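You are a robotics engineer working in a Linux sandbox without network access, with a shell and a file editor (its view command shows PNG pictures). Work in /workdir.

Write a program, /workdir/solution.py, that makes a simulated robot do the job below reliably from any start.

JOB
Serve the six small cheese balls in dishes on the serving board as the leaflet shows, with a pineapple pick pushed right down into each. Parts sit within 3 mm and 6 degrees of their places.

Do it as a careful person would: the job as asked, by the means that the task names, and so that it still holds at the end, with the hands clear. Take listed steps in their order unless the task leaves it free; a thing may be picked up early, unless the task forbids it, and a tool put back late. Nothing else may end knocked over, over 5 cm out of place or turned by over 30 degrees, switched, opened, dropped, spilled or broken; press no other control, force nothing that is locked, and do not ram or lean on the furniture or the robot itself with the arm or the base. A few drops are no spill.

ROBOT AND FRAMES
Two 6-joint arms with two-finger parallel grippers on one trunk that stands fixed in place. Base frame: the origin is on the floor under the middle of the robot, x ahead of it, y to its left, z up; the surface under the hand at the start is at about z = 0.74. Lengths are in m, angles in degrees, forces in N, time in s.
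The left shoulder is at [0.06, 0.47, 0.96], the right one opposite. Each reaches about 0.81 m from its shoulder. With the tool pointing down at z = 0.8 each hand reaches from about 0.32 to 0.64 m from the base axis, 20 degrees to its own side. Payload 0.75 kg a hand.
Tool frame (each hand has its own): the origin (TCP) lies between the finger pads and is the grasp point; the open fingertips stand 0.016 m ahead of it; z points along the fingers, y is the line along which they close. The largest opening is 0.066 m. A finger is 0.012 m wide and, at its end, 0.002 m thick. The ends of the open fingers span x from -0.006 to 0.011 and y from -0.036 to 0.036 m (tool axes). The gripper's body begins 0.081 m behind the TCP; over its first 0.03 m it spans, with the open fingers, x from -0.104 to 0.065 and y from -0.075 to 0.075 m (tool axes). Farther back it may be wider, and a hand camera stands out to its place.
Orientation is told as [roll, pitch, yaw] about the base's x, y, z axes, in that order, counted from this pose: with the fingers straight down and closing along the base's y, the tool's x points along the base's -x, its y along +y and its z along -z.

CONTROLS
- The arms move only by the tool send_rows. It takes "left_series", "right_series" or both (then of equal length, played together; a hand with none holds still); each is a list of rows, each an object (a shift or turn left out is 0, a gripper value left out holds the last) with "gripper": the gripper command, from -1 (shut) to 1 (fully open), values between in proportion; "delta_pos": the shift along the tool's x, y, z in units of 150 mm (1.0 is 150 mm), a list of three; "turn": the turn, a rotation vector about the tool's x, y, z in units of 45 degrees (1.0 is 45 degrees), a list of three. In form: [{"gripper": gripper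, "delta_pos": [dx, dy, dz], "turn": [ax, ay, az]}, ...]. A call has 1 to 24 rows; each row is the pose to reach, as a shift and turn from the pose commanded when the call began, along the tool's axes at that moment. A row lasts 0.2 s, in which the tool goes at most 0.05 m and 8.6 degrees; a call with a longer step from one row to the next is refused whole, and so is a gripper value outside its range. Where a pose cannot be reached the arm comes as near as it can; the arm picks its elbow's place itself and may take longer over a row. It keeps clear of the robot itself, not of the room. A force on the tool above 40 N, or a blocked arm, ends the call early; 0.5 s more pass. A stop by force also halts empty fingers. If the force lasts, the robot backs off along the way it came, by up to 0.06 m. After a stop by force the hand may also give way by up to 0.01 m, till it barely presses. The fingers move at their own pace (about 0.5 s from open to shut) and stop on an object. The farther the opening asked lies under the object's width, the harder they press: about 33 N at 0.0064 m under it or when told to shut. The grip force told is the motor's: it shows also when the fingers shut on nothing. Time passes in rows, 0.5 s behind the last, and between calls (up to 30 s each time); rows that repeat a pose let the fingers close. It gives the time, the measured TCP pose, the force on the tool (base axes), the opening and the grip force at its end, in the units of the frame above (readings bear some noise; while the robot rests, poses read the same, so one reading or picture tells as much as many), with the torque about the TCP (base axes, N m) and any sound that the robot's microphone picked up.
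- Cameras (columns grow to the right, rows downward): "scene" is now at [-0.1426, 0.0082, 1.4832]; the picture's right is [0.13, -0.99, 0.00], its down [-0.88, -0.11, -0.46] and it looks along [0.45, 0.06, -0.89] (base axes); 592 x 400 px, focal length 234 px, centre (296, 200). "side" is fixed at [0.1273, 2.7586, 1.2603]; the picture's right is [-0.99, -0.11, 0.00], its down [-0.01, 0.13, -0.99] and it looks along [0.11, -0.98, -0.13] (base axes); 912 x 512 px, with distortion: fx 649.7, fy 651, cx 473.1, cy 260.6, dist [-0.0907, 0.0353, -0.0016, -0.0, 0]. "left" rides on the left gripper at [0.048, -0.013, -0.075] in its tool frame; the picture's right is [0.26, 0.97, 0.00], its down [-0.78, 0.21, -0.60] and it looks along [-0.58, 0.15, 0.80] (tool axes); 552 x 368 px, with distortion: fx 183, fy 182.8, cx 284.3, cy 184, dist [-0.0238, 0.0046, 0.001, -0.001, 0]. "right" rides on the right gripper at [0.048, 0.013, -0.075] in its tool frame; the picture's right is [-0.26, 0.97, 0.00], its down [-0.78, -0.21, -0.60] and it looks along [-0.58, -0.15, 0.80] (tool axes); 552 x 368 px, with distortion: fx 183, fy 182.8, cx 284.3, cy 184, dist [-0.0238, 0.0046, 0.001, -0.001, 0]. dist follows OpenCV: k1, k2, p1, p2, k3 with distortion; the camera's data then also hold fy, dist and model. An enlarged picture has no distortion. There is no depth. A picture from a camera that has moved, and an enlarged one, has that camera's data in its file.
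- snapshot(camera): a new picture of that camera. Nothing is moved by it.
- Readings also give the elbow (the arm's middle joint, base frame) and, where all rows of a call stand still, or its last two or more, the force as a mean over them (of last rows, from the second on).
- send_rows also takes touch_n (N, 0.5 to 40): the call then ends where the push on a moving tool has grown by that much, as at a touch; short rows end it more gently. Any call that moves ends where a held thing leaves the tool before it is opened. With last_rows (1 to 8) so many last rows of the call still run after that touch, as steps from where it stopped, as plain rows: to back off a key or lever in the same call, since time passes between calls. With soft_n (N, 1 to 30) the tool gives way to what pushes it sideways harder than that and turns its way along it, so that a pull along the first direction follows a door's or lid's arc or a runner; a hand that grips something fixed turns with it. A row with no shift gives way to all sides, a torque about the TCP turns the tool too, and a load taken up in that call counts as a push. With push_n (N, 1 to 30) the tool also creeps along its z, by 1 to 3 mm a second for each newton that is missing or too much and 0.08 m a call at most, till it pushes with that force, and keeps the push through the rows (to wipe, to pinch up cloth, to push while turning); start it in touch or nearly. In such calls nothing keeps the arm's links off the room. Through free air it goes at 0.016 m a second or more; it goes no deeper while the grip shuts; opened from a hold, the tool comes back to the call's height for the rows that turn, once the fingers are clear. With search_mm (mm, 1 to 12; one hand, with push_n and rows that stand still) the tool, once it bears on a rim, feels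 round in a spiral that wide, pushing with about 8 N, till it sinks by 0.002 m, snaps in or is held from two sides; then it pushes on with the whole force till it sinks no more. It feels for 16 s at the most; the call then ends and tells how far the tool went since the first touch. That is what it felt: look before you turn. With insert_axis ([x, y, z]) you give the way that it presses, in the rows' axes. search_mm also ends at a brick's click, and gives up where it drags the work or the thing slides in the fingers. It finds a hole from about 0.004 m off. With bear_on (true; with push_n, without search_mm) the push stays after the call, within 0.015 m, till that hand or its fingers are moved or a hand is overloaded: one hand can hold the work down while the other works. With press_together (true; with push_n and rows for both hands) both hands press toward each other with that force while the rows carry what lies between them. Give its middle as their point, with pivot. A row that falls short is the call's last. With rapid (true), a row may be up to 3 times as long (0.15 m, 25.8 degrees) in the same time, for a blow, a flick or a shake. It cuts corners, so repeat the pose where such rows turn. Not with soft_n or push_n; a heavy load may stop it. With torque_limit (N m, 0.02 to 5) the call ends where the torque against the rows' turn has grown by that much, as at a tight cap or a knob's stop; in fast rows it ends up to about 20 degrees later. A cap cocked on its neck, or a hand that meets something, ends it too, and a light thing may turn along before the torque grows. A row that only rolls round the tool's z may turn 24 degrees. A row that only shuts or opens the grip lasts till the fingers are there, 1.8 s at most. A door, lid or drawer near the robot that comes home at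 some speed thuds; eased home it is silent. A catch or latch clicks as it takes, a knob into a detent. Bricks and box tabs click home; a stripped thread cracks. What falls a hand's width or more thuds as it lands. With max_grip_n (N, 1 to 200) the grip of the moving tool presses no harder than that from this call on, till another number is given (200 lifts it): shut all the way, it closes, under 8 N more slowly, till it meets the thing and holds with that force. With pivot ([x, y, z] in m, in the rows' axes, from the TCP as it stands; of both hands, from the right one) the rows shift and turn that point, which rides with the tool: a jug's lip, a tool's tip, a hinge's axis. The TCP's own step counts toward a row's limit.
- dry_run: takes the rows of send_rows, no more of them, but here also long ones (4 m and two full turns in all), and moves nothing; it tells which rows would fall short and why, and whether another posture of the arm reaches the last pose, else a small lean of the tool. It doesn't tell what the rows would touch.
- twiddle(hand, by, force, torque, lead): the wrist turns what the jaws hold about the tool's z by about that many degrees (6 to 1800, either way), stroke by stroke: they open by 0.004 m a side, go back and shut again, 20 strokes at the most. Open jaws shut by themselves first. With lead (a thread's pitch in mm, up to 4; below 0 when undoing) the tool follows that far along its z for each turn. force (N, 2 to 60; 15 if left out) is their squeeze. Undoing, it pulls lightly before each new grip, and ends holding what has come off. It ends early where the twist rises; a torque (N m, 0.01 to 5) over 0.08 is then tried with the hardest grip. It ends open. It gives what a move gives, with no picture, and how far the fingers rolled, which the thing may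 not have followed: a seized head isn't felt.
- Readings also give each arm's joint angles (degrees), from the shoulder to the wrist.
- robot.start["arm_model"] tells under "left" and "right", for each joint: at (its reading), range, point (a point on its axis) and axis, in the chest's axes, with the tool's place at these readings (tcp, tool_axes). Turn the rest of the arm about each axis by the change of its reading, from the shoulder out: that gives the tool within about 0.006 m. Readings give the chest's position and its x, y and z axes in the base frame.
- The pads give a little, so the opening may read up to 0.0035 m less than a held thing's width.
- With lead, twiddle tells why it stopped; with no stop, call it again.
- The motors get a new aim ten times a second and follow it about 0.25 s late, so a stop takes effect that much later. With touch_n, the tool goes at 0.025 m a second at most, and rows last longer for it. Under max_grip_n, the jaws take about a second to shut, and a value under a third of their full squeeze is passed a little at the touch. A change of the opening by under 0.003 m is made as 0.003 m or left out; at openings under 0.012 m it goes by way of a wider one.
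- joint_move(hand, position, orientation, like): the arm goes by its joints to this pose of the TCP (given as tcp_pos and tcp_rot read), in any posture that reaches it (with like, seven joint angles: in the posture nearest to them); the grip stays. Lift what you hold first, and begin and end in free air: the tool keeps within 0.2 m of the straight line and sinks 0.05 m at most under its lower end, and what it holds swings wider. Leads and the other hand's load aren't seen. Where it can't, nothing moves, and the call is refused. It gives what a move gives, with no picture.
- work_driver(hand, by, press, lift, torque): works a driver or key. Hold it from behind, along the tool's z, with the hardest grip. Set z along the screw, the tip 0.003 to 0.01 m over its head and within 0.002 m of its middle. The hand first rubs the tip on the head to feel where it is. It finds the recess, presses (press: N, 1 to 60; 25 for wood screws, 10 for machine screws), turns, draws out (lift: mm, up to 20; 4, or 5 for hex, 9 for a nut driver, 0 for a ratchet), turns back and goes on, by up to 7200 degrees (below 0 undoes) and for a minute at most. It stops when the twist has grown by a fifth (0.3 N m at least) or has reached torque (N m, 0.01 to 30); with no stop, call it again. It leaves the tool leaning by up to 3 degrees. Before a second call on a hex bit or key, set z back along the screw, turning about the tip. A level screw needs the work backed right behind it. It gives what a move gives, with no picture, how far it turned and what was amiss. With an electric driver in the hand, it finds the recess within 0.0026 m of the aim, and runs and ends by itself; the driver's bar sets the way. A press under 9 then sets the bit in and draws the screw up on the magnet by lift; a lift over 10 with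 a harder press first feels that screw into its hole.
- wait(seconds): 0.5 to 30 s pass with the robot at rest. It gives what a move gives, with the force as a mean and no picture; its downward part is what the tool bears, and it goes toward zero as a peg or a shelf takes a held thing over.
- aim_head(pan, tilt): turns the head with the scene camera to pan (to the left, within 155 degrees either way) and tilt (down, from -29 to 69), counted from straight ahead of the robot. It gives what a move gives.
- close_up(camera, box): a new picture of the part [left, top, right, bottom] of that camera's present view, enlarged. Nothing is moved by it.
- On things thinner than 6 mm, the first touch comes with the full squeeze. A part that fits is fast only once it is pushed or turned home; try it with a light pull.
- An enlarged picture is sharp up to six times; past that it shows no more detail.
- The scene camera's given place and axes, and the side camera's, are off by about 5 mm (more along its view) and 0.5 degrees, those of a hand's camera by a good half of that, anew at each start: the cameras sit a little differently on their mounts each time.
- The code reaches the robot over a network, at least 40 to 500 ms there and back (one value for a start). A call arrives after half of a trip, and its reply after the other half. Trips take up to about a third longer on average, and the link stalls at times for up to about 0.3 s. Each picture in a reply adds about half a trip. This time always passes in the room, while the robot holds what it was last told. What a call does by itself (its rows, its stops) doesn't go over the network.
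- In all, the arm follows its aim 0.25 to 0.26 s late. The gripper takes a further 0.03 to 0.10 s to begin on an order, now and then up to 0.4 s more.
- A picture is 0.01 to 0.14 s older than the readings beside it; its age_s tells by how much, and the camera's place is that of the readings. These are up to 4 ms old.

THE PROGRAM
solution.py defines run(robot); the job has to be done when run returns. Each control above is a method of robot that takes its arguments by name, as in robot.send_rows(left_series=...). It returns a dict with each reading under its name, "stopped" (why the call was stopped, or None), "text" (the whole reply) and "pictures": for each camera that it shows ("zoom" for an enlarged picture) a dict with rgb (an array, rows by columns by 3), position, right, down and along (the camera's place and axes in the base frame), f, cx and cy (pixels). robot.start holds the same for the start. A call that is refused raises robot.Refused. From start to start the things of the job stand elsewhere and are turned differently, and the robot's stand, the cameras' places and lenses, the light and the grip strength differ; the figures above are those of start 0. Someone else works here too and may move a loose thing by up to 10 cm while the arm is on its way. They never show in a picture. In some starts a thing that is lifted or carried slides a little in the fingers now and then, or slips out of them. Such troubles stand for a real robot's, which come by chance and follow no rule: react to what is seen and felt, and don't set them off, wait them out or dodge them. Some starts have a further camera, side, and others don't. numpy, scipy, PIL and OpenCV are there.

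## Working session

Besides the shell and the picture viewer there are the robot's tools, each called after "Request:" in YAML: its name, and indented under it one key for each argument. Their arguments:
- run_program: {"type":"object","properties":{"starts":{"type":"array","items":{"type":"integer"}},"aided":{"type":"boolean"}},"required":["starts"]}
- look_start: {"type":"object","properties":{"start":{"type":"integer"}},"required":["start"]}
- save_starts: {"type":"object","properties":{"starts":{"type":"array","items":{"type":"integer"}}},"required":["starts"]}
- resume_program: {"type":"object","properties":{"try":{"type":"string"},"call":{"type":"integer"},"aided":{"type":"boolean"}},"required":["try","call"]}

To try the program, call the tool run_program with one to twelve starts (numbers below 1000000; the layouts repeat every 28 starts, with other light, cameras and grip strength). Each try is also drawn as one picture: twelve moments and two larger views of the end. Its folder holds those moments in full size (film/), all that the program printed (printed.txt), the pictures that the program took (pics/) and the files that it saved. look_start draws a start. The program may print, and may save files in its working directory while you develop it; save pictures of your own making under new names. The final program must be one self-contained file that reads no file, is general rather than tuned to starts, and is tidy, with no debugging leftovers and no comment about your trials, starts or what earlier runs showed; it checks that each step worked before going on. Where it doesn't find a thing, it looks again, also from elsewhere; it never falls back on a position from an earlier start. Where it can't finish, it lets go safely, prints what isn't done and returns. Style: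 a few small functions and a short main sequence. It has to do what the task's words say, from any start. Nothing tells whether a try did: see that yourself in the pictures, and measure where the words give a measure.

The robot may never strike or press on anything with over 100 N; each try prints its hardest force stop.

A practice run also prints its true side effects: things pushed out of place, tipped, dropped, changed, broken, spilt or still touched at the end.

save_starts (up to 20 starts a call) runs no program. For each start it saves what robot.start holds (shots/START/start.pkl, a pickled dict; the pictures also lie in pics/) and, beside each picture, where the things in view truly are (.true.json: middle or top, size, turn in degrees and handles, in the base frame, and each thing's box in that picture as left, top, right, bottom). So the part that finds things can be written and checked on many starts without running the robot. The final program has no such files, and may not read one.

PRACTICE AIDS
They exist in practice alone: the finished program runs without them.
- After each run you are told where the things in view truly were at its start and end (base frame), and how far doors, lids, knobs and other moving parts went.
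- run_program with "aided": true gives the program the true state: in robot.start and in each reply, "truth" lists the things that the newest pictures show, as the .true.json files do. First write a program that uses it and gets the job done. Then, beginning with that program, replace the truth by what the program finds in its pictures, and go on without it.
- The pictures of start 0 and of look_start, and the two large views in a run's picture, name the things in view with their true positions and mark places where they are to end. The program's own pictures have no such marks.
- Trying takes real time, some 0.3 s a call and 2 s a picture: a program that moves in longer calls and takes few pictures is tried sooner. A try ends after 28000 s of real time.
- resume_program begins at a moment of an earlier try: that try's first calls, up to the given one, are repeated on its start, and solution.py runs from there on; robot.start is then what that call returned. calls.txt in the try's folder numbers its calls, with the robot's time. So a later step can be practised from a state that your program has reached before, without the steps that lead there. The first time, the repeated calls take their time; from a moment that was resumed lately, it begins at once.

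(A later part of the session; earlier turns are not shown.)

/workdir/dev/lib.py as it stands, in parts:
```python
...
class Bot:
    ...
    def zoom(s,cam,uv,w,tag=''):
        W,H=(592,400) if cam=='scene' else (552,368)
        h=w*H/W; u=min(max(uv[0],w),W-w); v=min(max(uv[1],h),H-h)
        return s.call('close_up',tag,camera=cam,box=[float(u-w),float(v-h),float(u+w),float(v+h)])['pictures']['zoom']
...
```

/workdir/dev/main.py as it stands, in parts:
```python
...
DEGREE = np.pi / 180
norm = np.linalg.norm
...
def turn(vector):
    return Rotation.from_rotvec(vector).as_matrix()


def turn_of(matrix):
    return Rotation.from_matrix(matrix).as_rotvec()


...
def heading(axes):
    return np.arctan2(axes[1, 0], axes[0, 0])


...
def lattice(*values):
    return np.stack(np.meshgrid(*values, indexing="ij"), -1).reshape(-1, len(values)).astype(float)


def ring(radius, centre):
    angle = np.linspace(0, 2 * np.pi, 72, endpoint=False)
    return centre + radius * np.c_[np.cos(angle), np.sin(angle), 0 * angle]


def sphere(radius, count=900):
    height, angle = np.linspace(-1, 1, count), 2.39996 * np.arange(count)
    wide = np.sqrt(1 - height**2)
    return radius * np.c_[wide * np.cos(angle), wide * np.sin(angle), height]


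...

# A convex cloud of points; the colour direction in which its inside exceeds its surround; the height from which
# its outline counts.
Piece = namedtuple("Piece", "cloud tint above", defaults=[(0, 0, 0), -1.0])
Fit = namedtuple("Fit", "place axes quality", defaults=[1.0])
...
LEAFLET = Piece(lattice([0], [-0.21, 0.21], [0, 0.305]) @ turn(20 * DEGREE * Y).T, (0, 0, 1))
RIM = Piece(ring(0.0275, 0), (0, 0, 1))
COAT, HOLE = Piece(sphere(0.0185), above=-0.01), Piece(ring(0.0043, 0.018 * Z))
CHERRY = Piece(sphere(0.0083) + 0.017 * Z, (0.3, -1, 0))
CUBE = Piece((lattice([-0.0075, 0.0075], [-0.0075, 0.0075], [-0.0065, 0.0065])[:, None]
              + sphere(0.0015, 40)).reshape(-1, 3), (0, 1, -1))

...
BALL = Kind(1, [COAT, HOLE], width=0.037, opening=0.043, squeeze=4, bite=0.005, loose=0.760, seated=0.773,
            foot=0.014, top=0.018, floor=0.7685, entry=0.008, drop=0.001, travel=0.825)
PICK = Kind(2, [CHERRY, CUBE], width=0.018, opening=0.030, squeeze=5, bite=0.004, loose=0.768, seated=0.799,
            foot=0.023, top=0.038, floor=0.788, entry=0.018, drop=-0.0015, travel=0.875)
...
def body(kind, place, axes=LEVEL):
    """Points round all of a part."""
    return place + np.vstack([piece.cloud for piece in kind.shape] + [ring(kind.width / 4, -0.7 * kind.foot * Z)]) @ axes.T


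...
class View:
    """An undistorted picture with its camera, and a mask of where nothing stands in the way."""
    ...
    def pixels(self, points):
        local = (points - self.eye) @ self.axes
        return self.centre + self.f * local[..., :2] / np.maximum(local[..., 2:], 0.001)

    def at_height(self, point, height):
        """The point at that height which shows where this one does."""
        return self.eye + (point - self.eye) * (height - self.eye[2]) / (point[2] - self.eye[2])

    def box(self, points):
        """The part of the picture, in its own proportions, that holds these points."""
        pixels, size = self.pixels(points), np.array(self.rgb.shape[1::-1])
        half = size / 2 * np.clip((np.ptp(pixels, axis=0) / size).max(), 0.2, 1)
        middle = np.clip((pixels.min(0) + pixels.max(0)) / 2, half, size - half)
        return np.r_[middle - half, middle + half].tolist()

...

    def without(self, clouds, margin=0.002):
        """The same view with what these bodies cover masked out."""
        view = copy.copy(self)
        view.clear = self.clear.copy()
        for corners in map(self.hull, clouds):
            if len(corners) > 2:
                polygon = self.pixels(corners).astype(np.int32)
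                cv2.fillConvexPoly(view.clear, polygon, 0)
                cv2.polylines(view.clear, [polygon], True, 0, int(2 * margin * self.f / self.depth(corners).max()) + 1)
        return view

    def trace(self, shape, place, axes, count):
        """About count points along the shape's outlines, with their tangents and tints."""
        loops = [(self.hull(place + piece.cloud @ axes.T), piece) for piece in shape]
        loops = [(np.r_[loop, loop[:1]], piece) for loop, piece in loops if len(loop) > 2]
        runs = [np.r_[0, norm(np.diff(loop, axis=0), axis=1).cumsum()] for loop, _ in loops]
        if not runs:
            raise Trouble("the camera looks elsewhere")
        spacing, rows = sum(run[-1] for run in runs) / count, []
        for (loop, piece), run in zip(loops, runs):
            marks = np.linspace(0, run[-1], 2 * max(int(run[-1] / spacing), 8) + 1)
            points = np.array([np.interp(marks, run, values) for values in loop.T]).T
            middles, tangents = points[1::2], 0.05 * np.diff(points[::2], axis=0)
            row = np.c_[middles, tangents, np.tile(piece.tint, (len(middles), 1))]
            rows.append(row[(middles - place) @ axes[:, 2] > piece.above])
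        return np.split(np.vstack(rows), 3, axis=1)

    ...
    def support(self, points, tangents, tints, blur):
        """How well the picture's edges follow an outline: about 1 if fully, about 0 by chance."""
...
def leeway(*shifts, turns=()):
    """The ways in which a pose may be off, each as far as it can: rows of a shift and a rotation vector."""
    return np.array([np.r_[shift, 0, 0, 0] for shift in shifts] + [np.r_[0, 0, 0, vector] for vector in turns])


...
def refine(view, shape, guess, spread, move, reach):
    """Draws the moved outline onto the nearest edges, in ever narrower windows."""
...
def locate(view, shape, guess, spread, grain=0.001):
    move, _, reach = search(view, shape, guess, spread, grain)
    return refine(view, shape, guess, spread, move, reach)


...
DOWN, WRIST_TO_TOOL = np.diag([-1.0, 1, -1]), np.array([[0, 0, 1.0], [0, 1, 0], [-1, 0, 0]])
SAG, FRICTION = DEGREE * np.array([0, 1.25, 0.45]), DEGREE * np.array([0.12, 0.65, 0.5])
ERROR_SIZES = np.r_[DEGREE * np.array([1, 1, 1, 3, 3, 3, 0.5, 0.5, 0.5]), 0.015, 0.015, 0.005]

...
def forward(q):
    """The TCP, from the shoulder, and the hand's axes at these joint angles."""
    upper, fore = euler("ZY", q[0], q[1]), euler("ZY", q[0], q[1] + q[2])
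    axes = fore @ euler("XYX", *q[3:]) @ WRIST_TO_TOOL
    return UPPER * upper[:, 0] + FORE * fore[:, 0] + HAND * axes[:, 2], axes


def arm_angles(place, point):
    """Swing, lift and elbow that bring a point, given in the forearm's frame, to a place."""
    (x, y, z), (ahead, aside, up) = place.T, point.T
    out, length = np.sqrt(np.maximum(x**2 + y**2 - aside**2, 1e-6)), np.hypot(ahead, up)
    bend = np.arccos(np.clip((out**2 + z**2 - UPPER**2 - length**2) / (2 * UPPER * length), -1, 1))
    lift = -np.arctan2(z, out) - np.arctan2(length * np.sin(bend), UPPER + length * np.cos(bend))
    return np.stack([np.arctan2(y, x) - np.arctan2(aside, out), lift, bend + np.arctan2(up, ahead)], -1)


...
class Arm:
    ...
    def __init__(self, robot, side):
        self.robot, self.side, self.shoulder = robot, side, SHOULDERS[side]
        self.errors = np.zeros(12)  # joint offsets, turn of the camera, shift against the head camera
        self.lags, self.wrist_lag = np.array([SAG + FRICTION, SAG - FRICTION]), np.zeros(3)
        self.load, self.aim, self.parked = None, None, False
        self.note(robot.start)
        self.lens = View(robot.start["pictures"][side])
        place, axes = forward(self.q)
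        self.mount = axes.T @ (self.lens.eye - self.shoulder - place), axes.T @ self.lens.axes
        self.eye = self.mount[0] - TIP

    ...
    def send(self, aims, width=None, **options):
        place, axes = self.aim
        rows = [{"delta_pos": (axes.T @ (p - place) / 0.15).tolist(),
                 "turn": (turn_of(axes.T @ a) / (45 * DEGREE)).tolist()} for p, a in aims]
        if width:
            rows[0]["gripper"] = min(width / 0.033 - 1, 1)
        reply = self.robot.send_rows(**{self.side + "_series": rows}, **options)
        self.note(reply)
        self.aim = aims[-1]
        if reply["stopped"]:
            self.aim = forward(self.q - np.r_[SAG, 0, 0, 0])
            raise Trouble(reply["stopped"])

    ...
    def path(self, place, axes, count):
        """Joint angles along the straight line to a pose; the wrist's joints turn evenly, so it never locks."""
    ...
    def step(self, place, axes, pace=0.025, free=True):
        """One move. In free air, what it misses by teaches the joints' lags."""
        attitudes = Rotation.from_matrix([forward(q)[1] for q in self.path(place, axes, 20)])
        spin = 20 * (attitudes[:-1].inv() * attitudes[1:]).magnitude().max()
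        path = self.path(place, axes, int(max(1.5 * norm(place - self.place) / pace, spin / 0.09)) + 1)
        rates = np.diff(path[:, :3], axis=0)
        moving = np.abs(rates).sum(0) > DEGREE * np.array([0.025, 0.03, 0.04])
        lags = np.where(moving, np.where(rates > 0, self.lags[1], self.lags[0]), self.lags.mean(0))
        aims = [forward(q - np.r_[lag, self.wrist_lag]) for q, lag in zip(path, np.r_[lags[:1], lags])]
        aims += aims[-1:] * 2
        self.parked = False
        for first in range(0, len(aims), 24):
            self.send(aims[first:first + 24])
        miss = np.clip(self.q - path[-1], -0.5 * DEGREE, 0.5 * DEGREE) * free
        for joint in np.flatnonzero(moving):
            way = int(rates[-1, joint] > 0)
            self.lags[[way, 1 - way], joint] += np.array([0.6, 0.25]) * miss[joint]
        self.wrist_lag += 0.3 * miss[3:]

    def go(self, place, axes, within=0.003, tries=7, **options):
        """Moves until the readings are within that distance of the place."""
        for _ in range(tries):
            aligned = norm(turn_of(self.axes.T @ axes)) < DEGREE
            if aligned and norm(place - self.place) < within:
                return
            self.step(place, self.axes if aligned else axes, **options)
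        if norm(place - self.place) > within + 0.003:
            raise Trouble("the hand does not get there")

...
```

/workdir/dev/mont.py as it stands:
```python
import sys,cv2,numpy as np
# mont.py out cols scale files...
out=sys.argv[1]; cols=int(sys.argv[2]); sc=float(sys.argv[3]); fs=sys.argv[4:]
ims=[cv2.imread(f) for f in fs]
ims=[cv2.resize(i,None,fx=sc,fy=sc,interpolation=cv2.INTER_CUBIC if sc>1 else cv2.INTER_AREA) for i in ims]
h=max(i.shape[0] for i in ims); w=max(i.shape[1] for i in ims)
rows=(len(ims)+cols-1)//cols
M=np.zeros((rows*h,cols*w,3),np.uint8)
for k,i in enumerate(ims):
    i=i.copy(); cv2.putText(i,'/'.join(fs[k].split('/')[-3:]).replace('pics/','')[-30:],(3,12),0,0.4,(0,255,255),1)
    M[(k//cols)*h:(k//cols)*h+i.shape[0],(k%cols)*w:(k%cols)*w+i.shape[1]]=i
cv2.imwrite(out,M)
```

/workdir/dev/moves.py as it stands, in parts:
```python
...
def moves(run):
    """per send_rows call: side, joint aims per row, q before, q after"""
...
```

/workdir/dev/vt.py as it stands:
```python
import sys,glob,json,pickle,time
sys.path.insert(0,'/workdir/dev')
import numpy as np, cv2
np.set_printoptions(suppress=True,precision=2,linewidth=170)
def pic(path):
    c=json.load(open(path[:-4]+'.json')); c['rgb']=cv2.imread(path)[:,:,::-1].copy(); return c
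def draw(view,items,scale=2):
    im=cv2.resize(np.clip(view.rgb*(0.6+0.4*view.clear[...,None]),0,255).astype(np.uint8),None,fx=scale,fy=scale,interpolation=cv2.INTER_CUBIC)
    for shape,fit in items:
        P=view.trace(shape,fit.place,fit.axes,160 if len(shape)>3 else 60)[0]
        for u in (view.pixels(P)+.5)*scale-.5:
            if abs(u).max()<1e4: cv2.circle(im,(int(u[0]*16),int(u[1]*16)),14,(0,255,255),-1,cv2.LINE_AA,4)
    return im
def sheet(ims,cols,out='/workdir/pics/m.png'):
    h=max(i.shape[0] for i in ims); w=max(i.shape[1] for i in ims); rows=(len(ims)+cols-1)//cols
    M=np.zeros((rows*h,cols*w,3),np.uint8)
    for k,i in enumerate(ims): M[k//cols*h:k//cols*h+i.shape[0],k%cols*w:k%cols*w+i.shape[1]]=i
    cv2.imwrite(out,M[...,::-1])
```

```bash
cd /workdir/dev; cat > fr.py <<'E'
from moves import *
D=np.degrees
ms=[m for r in sys.argv[1:] for m in moves(r) if not m['stopped'] and m['i']<1000]
def feats(q):
    p,a=M.forward(q); out=np.array([np.cos(q[0]),np.sin(q[0]),0])
    return np.array([np.cos(q[1]),np.cos(q[1]+q[2]),a[:,2]@out,a[:,0]@out])
for side in ('left','right'):
  for j in range(6):
    for d in (1,-1):
        rows=[]
        for m in ms:
            if m['side']!=side or len(m['aims'])<5 or len(m['aims'])==24: continue
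            A=m['aims']; last=A[-3,j]-A[-5,j] if len(A)>5 else m['q1'][j]-m['q0'][j]
            if d*D(m['q1'][j]-m['q0'][j])>1 and d*last>0 and D(m['q1'][2])>40: rows.append((feats(m['q1']),D(m['q1'][j]-A[-1,j])))
        F=np.array([np.r_[1,r[0]] for r in rows]); y=np.array([r[1] for r in rows])
        cols={0:[0],1:[0,1,2,3],2:[0,2,3]}.get(j,[0])
        w=np.linalg.lstsq(F[:,cols],y,rcond=None)[0]; res=y-F[:,cols]@w
        print(side,j,d,len(y),'mean %.2f sd %.2f'%(y.mean(),y.std()),w,'res sd %.2f mad %.2f'%(res.std(),1.48*np.median(abs(res))))
E
python3 fr.py 014_start2; python3 - <<'E'
import sys; sys.path.insert(0,'/workdir/dev')
from moves import *
D=np.degrees
# grip-only calls: what changes
ms=moves('014_start2')
d=np.array([np.r_[(M.forward(m['q1'])[0]-M.forward(m['q0'])[0])*1000,D(m['q1']-m['q0'])] for m in ms if len(m['aims'])==1 and not m['stopped']])
print(len(d),d.std(0),np.median(abs(d),0))
E
```

```text
left 0 1 19 mean -0.17 sd 0.14 [-0.17] res sd 0.14 mad 0.14
left 0 -1 22 mean 0.16 sd 0.11 [0.16] res sd 0.11 mad 0.13
left 1 1 65 mean 0.41 sd 0.20 [ 0.    0.69  0.01 -0.33] res sd 0.18 mad 0.17
left 1 -1 59 mean 1.70 sd 0.57 [ 0.3   1.73  0.86 -0.61] res sd 0.17 mad 0.15
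left 2 1 32 mean 0.02 sd 0.23 [-0.32  0.43 -0.06] res sd 0.23 mad 0.23
left 2 -1 39 mean 0.67 sd 0.33 [-1.03  1.76  0.45] res sd 0.32 mad 0.29
left 3 1 38 mean -0.08 sd 0.30 [-0.08] res sd 0.30 mad 0.32
left 3 -1 50 mean 0.20 sd 0.30 [0.2] res sd 0.30 mad 0.21
left 4 1 61 mean -0.15 sd 0.26 [-0.15] res sd 0.26 mad 0.27
left 4 -1 63 mean 0.27 sd 0.23 [0.27] res sd 0.23 mad 0.21
left 5 1 48 mean -0.26 sd 0.38 [-0.26] res sd 0.38 mad 0.41
left 5 -1 45 mean 0.13 sd 0.34 [0.13] res sd 0.34 mad 0.29
right 0 1 17 mean -0.16 sd 0.07 [-0.16] res sd 0.07 mad 0.07
right 0 -1 16 mean 0.23 sd 0.17 [0.23] res sd 0.17 mad 0.13
right 1 1 42 mean 0.36 sd 0.18 [-0.02  0.48  0.1  -0.07] res sd 0.15 mad 0.11
right 1 -1 44 mean 1.58 sd 0.64 [0.23 1.44 0.9  0.18] res sd 0.15 mad 0.14
right 2 1 22 mean 0.08 sd 0.38 [-0.79  0.74  0.84] res sd 0.34 mad 0.22
right 2 -1 26 mean 0.78 sd 0.23 [ 0.72  0.07 -0.04] res sd 0.23 mad 0.21
right 3 1 26 mean -0.06 sd 0.26 [-0.06] res sd 0.26 mad 0.32
right 3 -1 36 mean 0.16 sd 0.28 [0.16] res sd 0.28 mad 0.23
right 4 1 42 mean -0.10 sd 0.25 [-0.1] res sd 0.25 mad 0.16
right 4 -1 46 mean 0.21 sd 0.27 [0.21] res sd 0.27 mad 0.25
right 5 1 40 mean -0.17 sd 0.29 [-0.17] res sd 0.29 mad 0.33
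right 5 -1 30 mean 0.10 sd 0.32 [0.1] res sd 0.32 mad 0.31
89 [0.55 0.68 0.94 0.08 0.1  0.21 0.26 0.25 0.32] [0.3  0.3  0.4  0.02 0.03 0.07 0.11 0.11 0.16]
```

```bash
cd /workdir/dev; cat > fitsets.py <<'E'
from vt import *
import main as M
_cache={}
def load(run):
    if run not in _cache:
        log=pickle.load(open(f'/workdir/runs/{run}/log.pkl','rb')); fits=pickle.load(open(f'/workdir/runs/{run}/fits.pkl','rb'))
        fs=sorted((f for f in glob.glob(f'/workdir/runs/{run}/pics/*zoom.png')),key=lambda f:int(f.split('/')[-1].split('_')[0]))
        ns=[i+1 for i,l in enumerate(log) if l[0]=='close_up']
        _cache[run]=(log,fits,dict(zip(ns,fs)))
    return _cache[run]
def view(run,n):
    log,fits,files=load(run); f=[x for x in fits if x[0]==n][0]
    v=M.View(pic(files[n])); v.eye,v.axes=f[2],f[3]; return v
def truth(run,n,key,near):
    T=[t for t in load(run)[0][n-1][2]['truth'] if key in t['name']]
    return min(T,key=lambda t:M.norm(np.array(t['centre'])-near))
E
python3 - <<'E'
import sys; sys.path.insert(0,'/workdir/dev')
from fitsets import *
log,fits,files=load('014_start2'); print(len(files),files[807],files[902],files[946],files[785],files[739])
ims=[]
for n,box in((807,(390,60,552,320)),(902,(200,110,362,368)),(946,(200,110,362,368)),(785,(200,110,362,368))):
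    im=cv2.imread(files[n])[box[1]:box[1]+256,box[0]:box[2]]; im=(255*(im/255.)**0.6).astype(np.uint8); ims.append(cv2.resize(im,None,fx=2.6,fy=2.6,interpolation=cv2.INTER_CUBIC)[...,::-1])
sheet(ims,4)
E
```

```text
491 /workdir/runs/014_start2/pics/868_zoom.png /workdir/runs/014_start2/pics/966_zoom.png /workdir/runs/014_start2/pics/1011_zoom.png /workdir/runs/014_start2/pics/846_zoom.png /workdir/runs/014_start2/pics/798_zoom.png
```

View /workdir/pics/m.png

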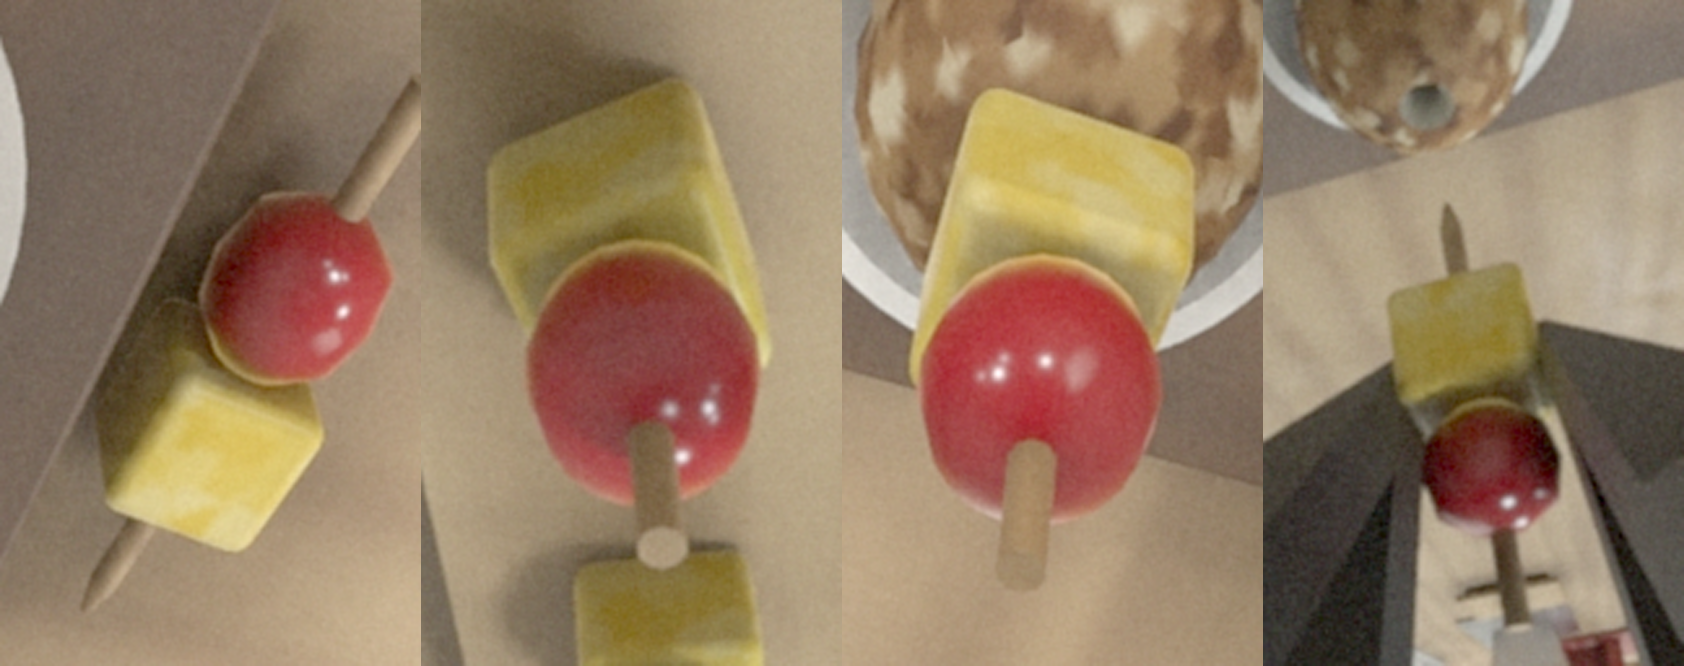

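```bash
cd /workdir/dev; cat > dims.py <<'E'
from fitsets import *
from main import *
R='014_start2'; log,fits,files=load(R)
ns=[739,848,902,946,999,1027,1036,1114,1163]
V={n:view(R,n) for n in ns}
G={}
for n in ns:
    f=[x for x in fits if x[0]==n and x[1]=='cherry+'][0]; p,a,_=f[8]
    z=0.7675 if p[2]<0.785 else 0.7985
    G[n]=Fit(V[n].at_height(p+0.008*Z,z+0.0008+0.008)-0.008*Z,turn(heading(a)*Z))
def shape(r,h,w,hh,c,e=1.0):
    return [Piece(sphere(r)*[1,1,e]+h*Z,(0.3,-1,0)),Piece((lattice([c-w,w-c],[c-w,w-c],[c-hh,hh-c])[:,None]+sphere(c,60)).reshape(-1,3),(0,1,-1))]
def score(x,show=False):
    s=shape(*x[:5]/1000,x[5]/10); out=[]
    for n in ns:
        f=refine(V[n],s,G[n],leeway(0.003*X,0.003*Y,0.0007*Z,turns=DEGREE*np.diag([1,1,10])),np.zeros(6),6); out.append(f.quality)
        if show: ims.append(draw(V[n],[(s,f)],1))
    return np.mean(out)
x=np.array([8.8,17,9,8,1.5,10]); best=score(x)
for step in (0.4,0.4,0.2,0.2,0.1):
    for i in range(6):
        for d in (1,-1):
            while True:
                y=x.copy(); y[i]+=d*step; s=score(y)
                if s>best: best,x=s,y
                else: break
    print(x,best)
ims=[]; score(x,True); sheet(ims,3)
s=shape(*x[:5]/1000,x[5]/10)
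for n in ns:
    f=locate(V[n],s,G[n],leeway(0.003*X,0.003*Y,0.006*Z,turns=DEGREE*np.diag([3,3,10]))); print(n,f.quality,(f.place-G[n].place)*1000,np.degrees(turn_of(f.axes@G[n].axes.T)))
E
time python3 dims.py
```

```text
[ 8.8 16.6  9.   7.6  1.1  9.6] 0.65604377
[ 8.8 16.6  9.   7.2  1.1  9.6] 0.6568555
[ 8.8 16.6  9.   7.2  1.1  9.4] 0.6596023
[ 8.8 16.6  9.   7.4  1.1  9.4] 0.66073537
[ 8.8 16.7  9.   7.4  1.1  9.4] 0.6618511
739 0.7001625 [-0.56  0.34  0.29] [ 0.72 -0.31  1.19]
848 0.69150966 [-0.42  0.27  0.19] [ 0.67 -0.31  1.01]
902 0.6386176 [-0.03 -0.11  0.26] [-0.09 -0.08  3.45]
946 0.6990664 [-0.06  0.41  1.13] [-0.19  0.42 -4.53]
999 0.6516664 [-0.68 -0.09  1.42] [-0.4  -0.5  -4.91]
1027 0.62093264 [-0.84 -0.18  0.87] [-0.64 -0.2  -0.05]
1036 0.65554595 [-0.21 -0.5   0.84] [-0.04 -0.1   3.86]
1114 0.63617235 [-0.13  0.11 -0.18] [-0.25  0.21 -0.33]
1163 0.64504176 [-0.05 -0.34 -0.14] [-0.32  0.13 -1.32]
real	0m6.211s
user	0m6.094s
sys	0m0.220s
```

View /workdir/pics/m.png

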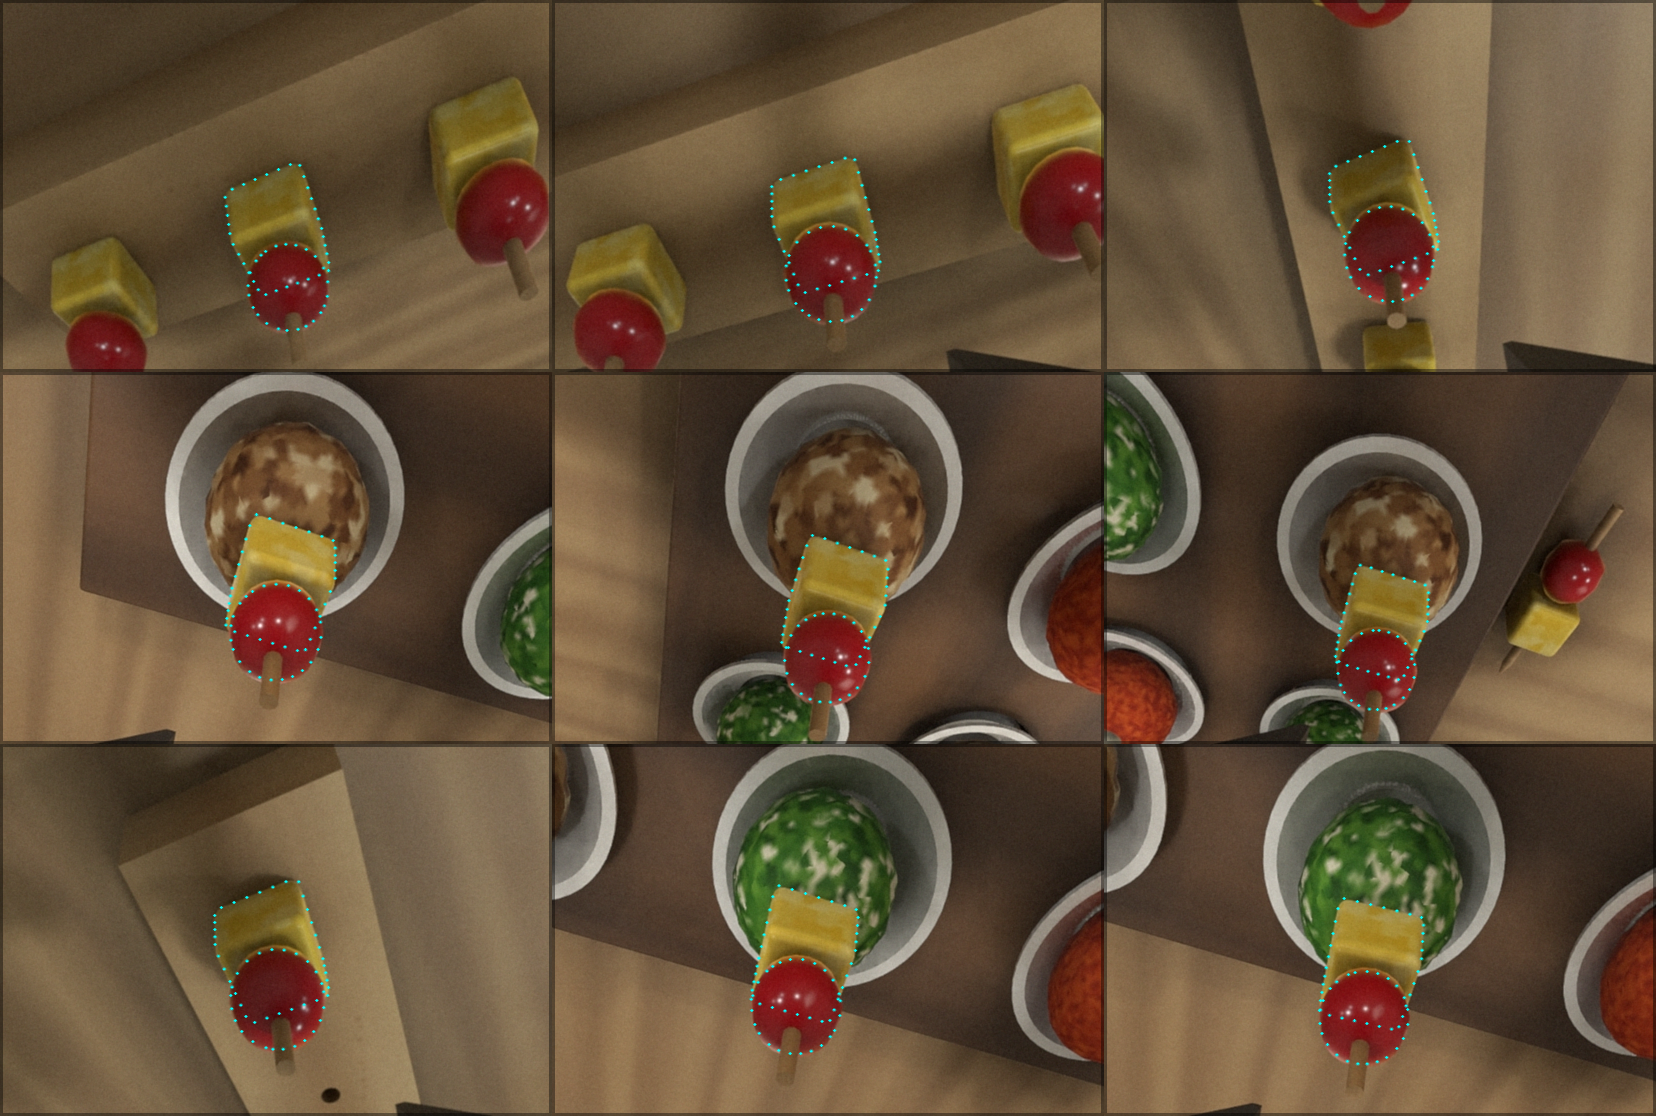

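```bash
cd /workdir; R=runs/014_start2/fits; python3 dev/mont.py pics/m.png 3 1 $R/0303.jpg $R/0321.jpg $R/0329.jpg $R/0380.jpg $R/0403.jpg $R/0526.jpg $R/0540.jpg $R/0595.jpg $R/0654.jpg $R/0080.jpg $R/0089.jpg $R/0077.jpg
```

```text
(no output)
```

View /workdir/pics/m.png

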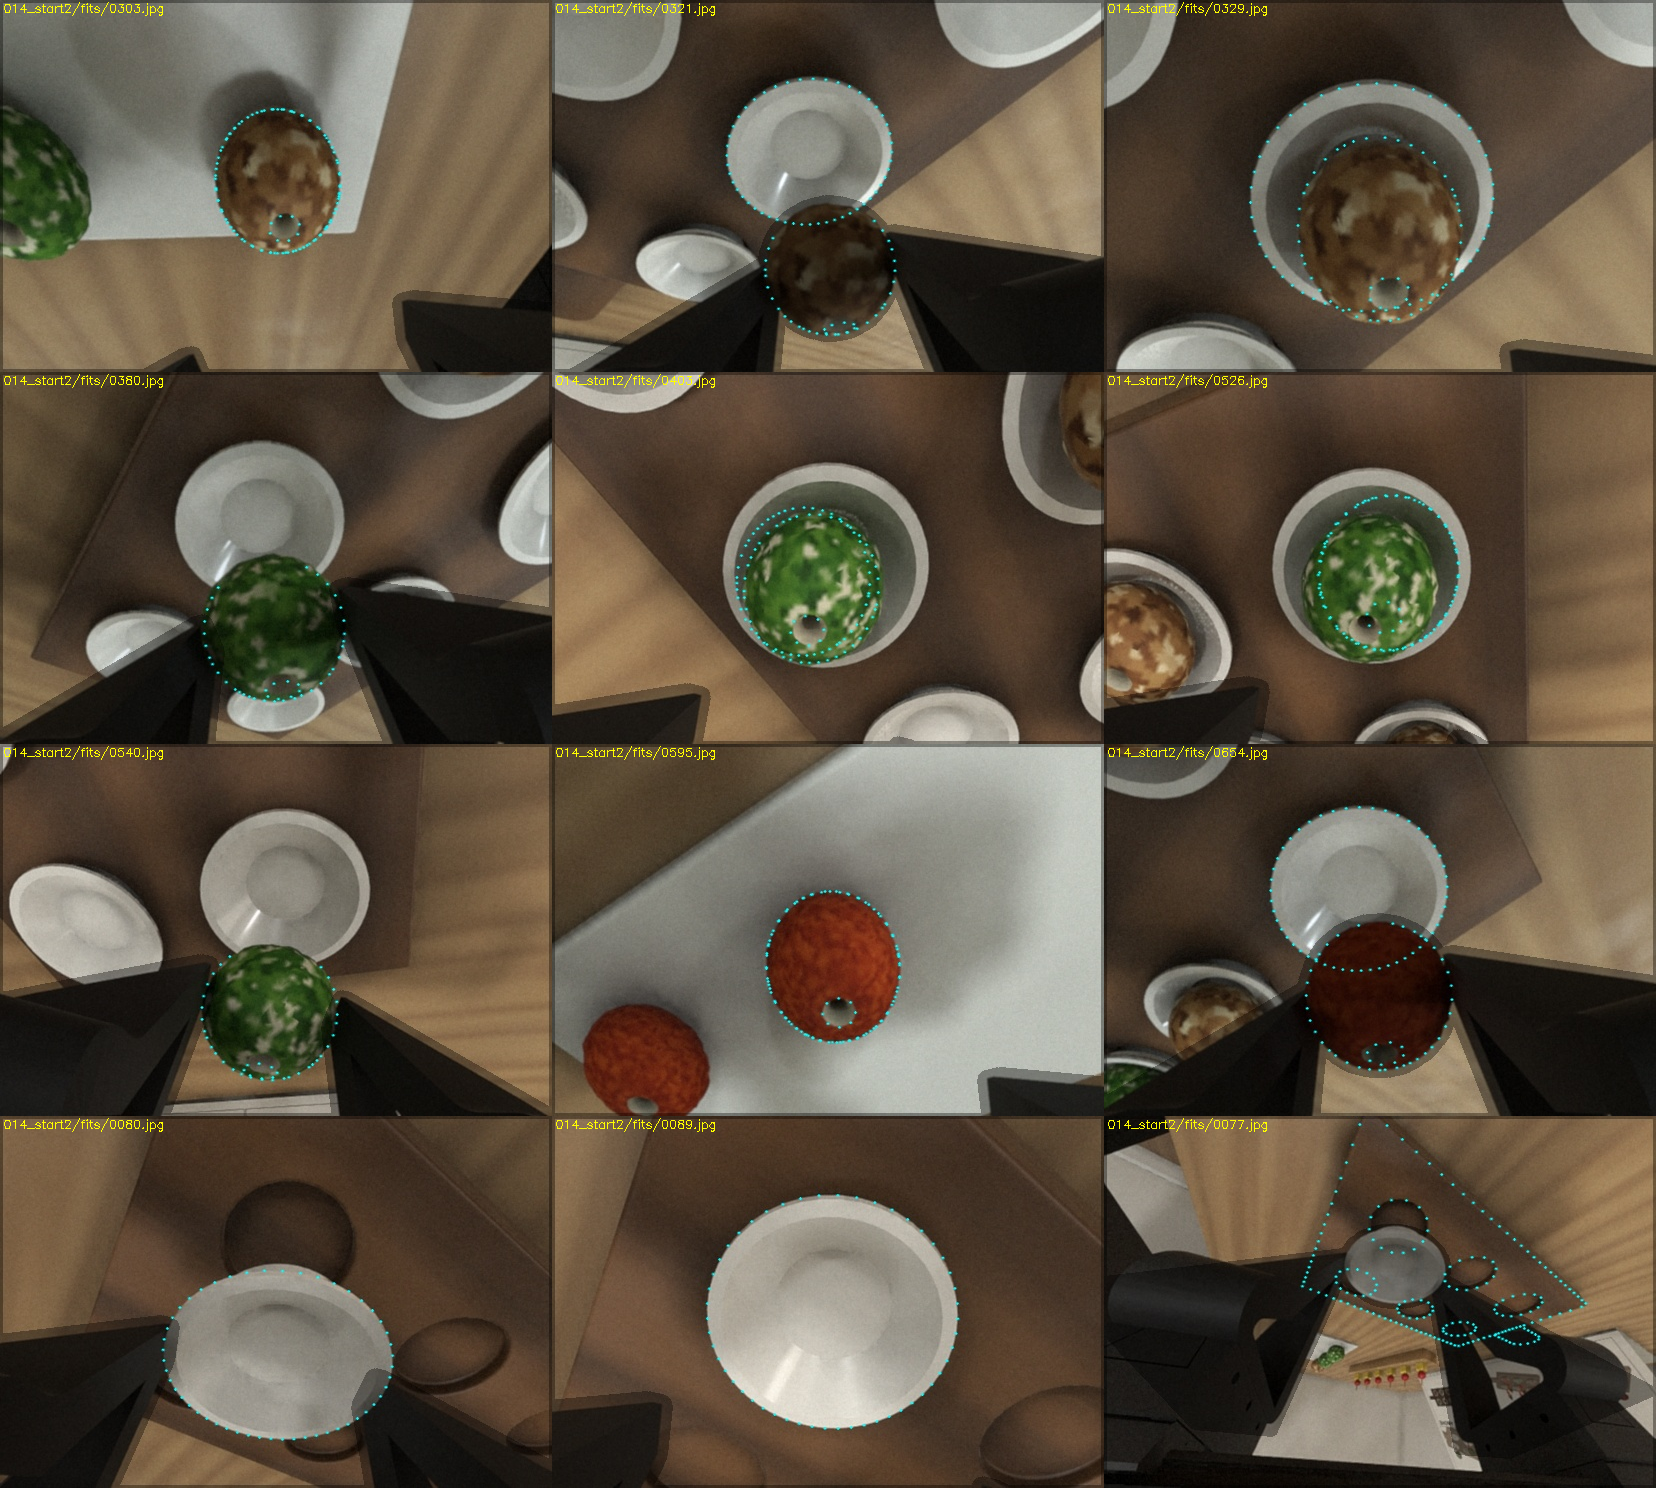

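```bash
cd /workdir/dev; cat > dims2.py <<'E'
from fitsets import *
from main import *
R='014_start2'; log,fits,files=load(R)
S=[]
for f in fits:
    if f[1]=='rim' and f[0]<280 and f[8][2]>0.95:
        p,a,_=f[8]; t=truth(R,f[0],'dish',p)
        if t['tilt']==0: S.append((f[0],view(R,f[0]),Fit(p,a),np.array(t['centre'])+0.009*Z))
S=list({s[0]:s for s in S}.values())
for r,h,r2 in ((27.5,0,27.5),(27.5,1.5,27.5),(27.5,2,27.5),(27.5,3,27.5),(27.7,2,27.7),(27.7,3,27.2),(27.7,2.5,27.7)):
    sh=[Piece(np.r_[ring(r/1e3,0),ring(r2/1e3,-h/1e3*Z)],(0,0,1))]; E=[]
    for n,v,g,t in S:
        f=refine(v,sh,g,leeway(*0.005*LEVEL,turns=15*DEGREE*LEVEL[:2]),np.zeros(6),6)
        out=(f.place-v.eye)*[1,1,0]; out/=norm(out)
        E.append([(f.place-t)[2]*1e3,np.degrees(f.axes[:,2]@out),f.quality*100,t[2]>0.765])
    E=np.array(E); print(r,h,r2,E[E[:,3]==0].mean(0),E[E[:,3]==1].mean(0),E.std(0))
n,v,g,t=S[1]; print(n)
for r in np.arange(22.5,25.5,0.25): print(r,[round(float(s[1].support(*s[1].trace([Piece(ring(r/1e3,0))],s[2].place,s[2].axes,200),1.0)),2) for s in S[:6]])
E
python3 dims2.py
```

```text
27.5 0 27.5 [ 1.19 -0.54 99.22  0.  ] [ 1.38 -0.97 99.42  1.  ] [0.22 0.42 0.13 0.5 ]
27.5 1.5 27.5 [ 1.31  0.66 99.24  0.  ] [ 1.47  0.15 99.42  1.  ] [0.21 0.43 0.12 0.5 ]
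27.5 2 27.5 [ 1.36  1.05 99.23  0.  ] [ 1.5   0.53 99.44  1.  ] [0.21 0.41 0.13 0.5 ]
27.5 3 27.5 [ 1.39  1.85 99.22  0.  ] [ 1.49  1.26 99.42  1.  ] [0.2  0.44 0.13 0.5 ]
27.7 2 27.7 [ 0.51  1.11 99.23  0.  ] [ 0.7   0.55 99.45  1.  ] [0.23 0.43 0.13 0.5 ]
27.7 3 27.2 [ 0.67  0.83 99.2   0.  ] [ 0.81  0.3  99.4   1.  ] [0.27 0.33 0.13 0.5 ]
27.7 2.5 27.7 [ 0.53  1.5  99.22  0.  ] [ 0.71  0.92 99.42  1.  ] [0.23 0.44 0.13 0.5 ]
89
22.5 [-0.06, -0.01, -0.07, -0.04, -0.03, -0.0]
22.75 [-0.07, -0.01, -0.06, -0.03, -0.02, 0.0]
23.0 [-0.06, -0.01, -0.05, -0.03, -0.01, 0.02]
23.25 [0.02, 0.0, -0.02, -0.02, 0.02, 0.0]
23.5 [0.25, 0.09, 0.19, 0.06, 0.15, 0.09]
23.75 [0.54, 0.22, 0.44, 0.23, 0.33, 0.29]
24.0 [0.68, 0.39, 0.59, 0.43, 0.47, 0.52]
24.25 [0.73, 0.4, 0.65, 0.45, 0.53, 0.55]
24.5 [0.72, 0.29, 0.63, 0.35, 0.49, 0.48]
24.75 [0.58, 0.17, 0.52, 0.23, 0.39, 0.34]
25.0 [0.35, 0.04, 0.36, 0.08, 0.23, 0.12]
25.25 [0.17, -0.02, 0.19, 0.0, 0.09, 0.0]
```

```bash
cd /workdir/dev; python3 - <<'E'
s=open('main.py').read()
def rep(a,b):
    global s
    assert s.count(a)==1,(s.count(a),a); s=s.replace(a,b)
rep('''# A convex cloud of points; the colour direction in which its inside exceeds its surround; the height from which
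# its outline counts.
Piece = namedtuple("Piece", "cloud tint above", defaults=[(0, 0, 0), -1.0])''','''# A convex cloud of points; the colour direction in which its inside exceeds its surround; the height from which
# its outline counts; whether the first piece of its shape hides it.
Piece = namedtuple("Piece", "cloud tint above behind", defaults=[(0, 0, 0), -1.0, False])''')
rep('RIM = Piece(ring(0.0275, 0), (0, 0, 1))','RIM = Piece(np.r_[ring(0.0278, 0), ring(0.0278, -0.0012 * Z)], (0, 0, 1))')
rep('CHERRY = Piece(sphere(0.0083) + 0.017 * Z, (0.3, -1, 0))','CHERRY = Piece(sphere(0.0088) * [1, 1, 0.94] + 0.0167 * Z, (0.3, -1, 0))')
rep('''lattice([-0.0075, 0.0075], [-0.0075, 0.0075], [-0.0065, 0.0065])[:, None]
              + sphere(0.0015, 40)).reshape(-1, 3), (0, 1, -1))''','''lattice([-0.0079, 0.0079], [-0.0079, 0.0079], [-0.0063, 0.0063])[:, None]
              + sphere(0.0011, 40)).reshape(-1, 3), (0, 1, -1), behind=True)''')
rep('''    def without(self, clouds, margin=0.002):
        """The same view with what these bodies cover masked out."""''','''    def without(self, clouds, margin=0.002, solid=True):
        """The same view with these bodies, or just their outlines, masked out."""''')
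rep('''                cv2.fillConvexPoly(view.clear, polygon, 0)
''','''                if solid:
                    cv2.fillConvexPoly(view.clear, polygon, 0)
''')
rep('''            rows.append(row[(middles - place) @ axes[:, 2] > piece.above])
''','''            shown = (middles - place) @ axes[:, 2] > piece.above
            if piece.behind:
                front = self.pixels(loops[0][0]).astype(np.float32)
                shown &= [cv2.pointPolygonTest(front, pixel, False) < 0 for pixel in self.pixels(middles).tolist()]
            rows.append(row[shown])
''')
rep('''SAG, FRICTION = DEGREE * np.array([0, 1.25, 0.45]), DEGREE * np.array([0.12, 0.65, 0.5])
''','''# How far each joint stays off its aim under a unit load, when it has turned backward and forward.
LAGS = DEGREE * np.array([[0.18, 1.72, 0.85, 0.18, 0.24, 0.12], [-0.17, 0.38, 0.04, -0.08, -0.12, -0.2]])
''')
rep('''def arm_angles(place, point):''','''def burden(q):
    """The load on each joint."""
    fore = np.cos(q[1] + q[2])
    return np.array([1, np.cos(q[1]) + 0.55 * fore, 0.25 + fore, 1, 1, 1])


def arm_angles(place, point):''')
rep('''        self.lags, self.wrist_lag = np.array([SAG + FRICTION, SAG - FRICTION]), np.zeros(3)
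        self.load, self.aim, self.parked = None, None, False''','''        self.lags, self.load, self.aim, self.parked, self.snapped = LAGS.copy(), None, None, False, False''')
rep('''            self.aim = forward(self.q - np.r_[SAG, 0, 0, 0])
''','''            self.aim = forward(self.q - self.lags.mean(0) * burden(self.q))
''')
rep('''        self.aim = aims[-1]
''','''        self.aim, self.snapped = aims[-1], self.snapped or "snap" in (reply.get("heard") or "")
''')
a=s.index('        rates = np.diff(path[:, :3], axis=0)'); b=s.index('    def go(self')
s=s[:a]+'''        rates = np.diff(path, axis=0)
        moving = np.abs(rates).sum(0) > DEGREE * np.array([0.025, 0.03, 0.04, 0.1, 0.1, 0.1])
        lags = np.where(moving, np.where(rates > 0, self.lags[1], self.lags[0]), self.lags.mean(0))
        rows = [*zip(path, np.r_[lags[:1], lags]), *[(path[-1], lags[-1])] * 2, (path[-1], self.lags.mean(0))]
        aims = [forward(q - lag * burden(q)) for q, lag in rows]
        self.parked = False
        for first in range(0, len(aims), 24):
            self.send(aims[first:first + 24])
        miss = free * np.clip(self.q - path[-1], -0.4 * DEGREE, 0.4 * DEGREE)
        for joint in np.flatnonzero(moving):
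            way = int(rates[-1, joint] > 0)
            self.lags[[way, 1 - way], joint] += np.array([0.3, 0.1]) * miss[joint]

'''+s[b:]
open('main.py','w').write(s)
E
cat > ballb.py <<'E'
from fitsets import *
from main import *
import main
R='014_start2'; log,fits,files=load(R)
ns=[n for n in sorted({f[0] for f in fits if f[1]=='coat+' and f[0]<1170})]
S=[]
for n in ns:
    v=view(R,n); F=[f for f in fits if f[0]==n]; f=[f for f in F if f[1]=='coat+'][-1]
    if not 0.768<f[4][2]<0.78: continue
    tb=np.array(truth(R,n,'ball',f[8][0])['centre'])-0.002*Z; td=np.array(truth(R,n,'dish',f[8][0])['centre'])+0.009*Z
    d=locate(v,[RIM],Fit(td+[0,0.004,0],LEVEL),leeway(*0.005*LEVEL,turns=3*DEGREE*LEVEL[:2]))
    picks=[body(PICK,x[8][0],x[8][1]) for x in F if x[1]=='cherry+' and x[8][2]>0.3]
    if n==1068: continue
    S.append((n,v.without(picks),d,tb-td))
def test(name,fn):
    E=[];Q=[]
    for n,v,d,t in S:
        f=fn(v,d); E.append((f.place-d.place-t)*1000); Q.append(f.quality)
    E=np.array(E); print(name,'rms',np.sqrt((E**2).mean(0)),'max',abs(E).max(0),'q',np.min(Q).round(2),np.mean(Q).round(2))
g=lambda d:Fit(d.place+0.004*Z,LEVEL)
print(len(S))
for w in (0.005,0.008):
  sp=leeway(w*X,w*Y,0.0005*Z)
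  test('plain',lambda v,d:locate(v,BALL.shape,g(d),sp))
  for m in (0.0007,0.0012):
    test('mask %g'%m,lambda v,d:locate(v.without([d.place+ring(0.0243,0)@d.axes.T],m,False),BALL.shape,g(d),sp))
    test('mask2 %g'%m,lambda v,d:locate(v.without([d.place+ring(r,0)@d.axes.T for r in (0.0243,0.0278)],m,False),BALL.shape,g(d),sp))
  test('tint',lambda v,d:locate(v,[COAT._replace(tint=(0.5,0.5,-1)),HOLE],g(d),sp))
  test('tint2',lambda v,d:locate(v,[COAT._replace(tint=(0,0,-1)),HOLE._replace(tint=(0,0,1))],g(d),sp))
  for r,h in ((3.9,18),(4.1,18),(4.3,18),(4.1,17.5),(4.1,18.4)):
    test('hole %g %g'%(r,h),lambda v,d:locate(v.without([d.place+ring(0.0243,0)@d.axes.T],0.001,False),[COAT,Piece(ring(r/1e3,h/1e3*Z))],g(d),sp))
E
python3 ballb.py
```

```text
21
plain rms [0.94 0.73 0.04] max [3.29 1.49 0.08] q 0.51 0.71
mask 0.0007 rms [0.6  1.15 0.04] max [1.33 3.27 0.07] q 0.39 0.68
mask2 0.0007 rms [0.63 1.13 0.02] max [1.31 3.2  0.05] q 0.33 0.66
mask 0.0012 rms [0.62 0.98 0.03] max [1.84 3.15 0.07] q 0.36 0.67
mask2 0.0012 rms [0.84 1.02 0.02] max [2.01 3.15 0.04] q 0.4 0.64
tint rms [0.61 0.67 0.04] max [1.51 1.48 0.07] q 0.55 0.69
tint2 rms [1.56 1.8  0.04] max [3.79 4.42 0.1 ] q 0.15 0.45
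hole 3.9 18 rms [1.36 1.02 0.05] max [3.7  3.16 0.11] q 0.39 0.63
hole 4.1 18 rms [0.9  1.19 0.04] max [2.47 3.18 0.1 ] q 0.4 0.65
hole 4.3 18 rms [0.61 1.15 0.04] max [1.33 3.24 0.07] q 0.39 0.67
hole 4.1 17.5 rms [0.58 0.96 0.05] max [1.11 3.12 0.11] q 0.4 0.67
hole 4.1 18.4 rms [1.34 1.14 0.04] max [3.97 3.12 0.1 ] q 0.4 0.63
plain rms [0.63 0.68 0.04] max [1.52 1.51 0.07] q 0.53 0.72
mask 0.0007 rms [1.06 0.62 0.03] max [3.93 1.39 0.07] q 0.43 0.7
mask2 0.0007 rms [1.14 0.89 0.02] max [3.85 3.21 0.05] q 0.33 0.66
mask 0.0012 rms [0.62 0.63 0.03] max [1.54 1.44 0.07] q 0.58 0.69
mask2 0.0012 rms [0.78 1.02 0.02] max [2.17 3.22 0.04] q 0.33 0.65
tint rms [0.6  0.65 0.04] max [1.49 1.59 0.09] q 0.55 0.7
tint2 rms [2.75 2.56 0.04] max [7.68 6.36 0.1 ] q 0.08 0.45
hole 3.9 18 rms [0.85 0.69 0.04] max [2.56 1.39 0.11] q 0.45 0.68
hole 4.1 18 rms [0.97 0.86 0.04] max [2.56 2.16 0.09] q 0.41 0.67
hole 4.3 18 rms [1.16 0.8  0.03] max [3.99 2.45 0.07] q 0.4 0.68
hole 4.1 17.5 rms [1.1  0.87 0.05] max [2.68 2.14 0.11] q 0.41 0.67
hole 4.1 18.4 rms [1.2  2.07 0.04] max [3.99 8.22 0.09] q 0.31 0.64
```

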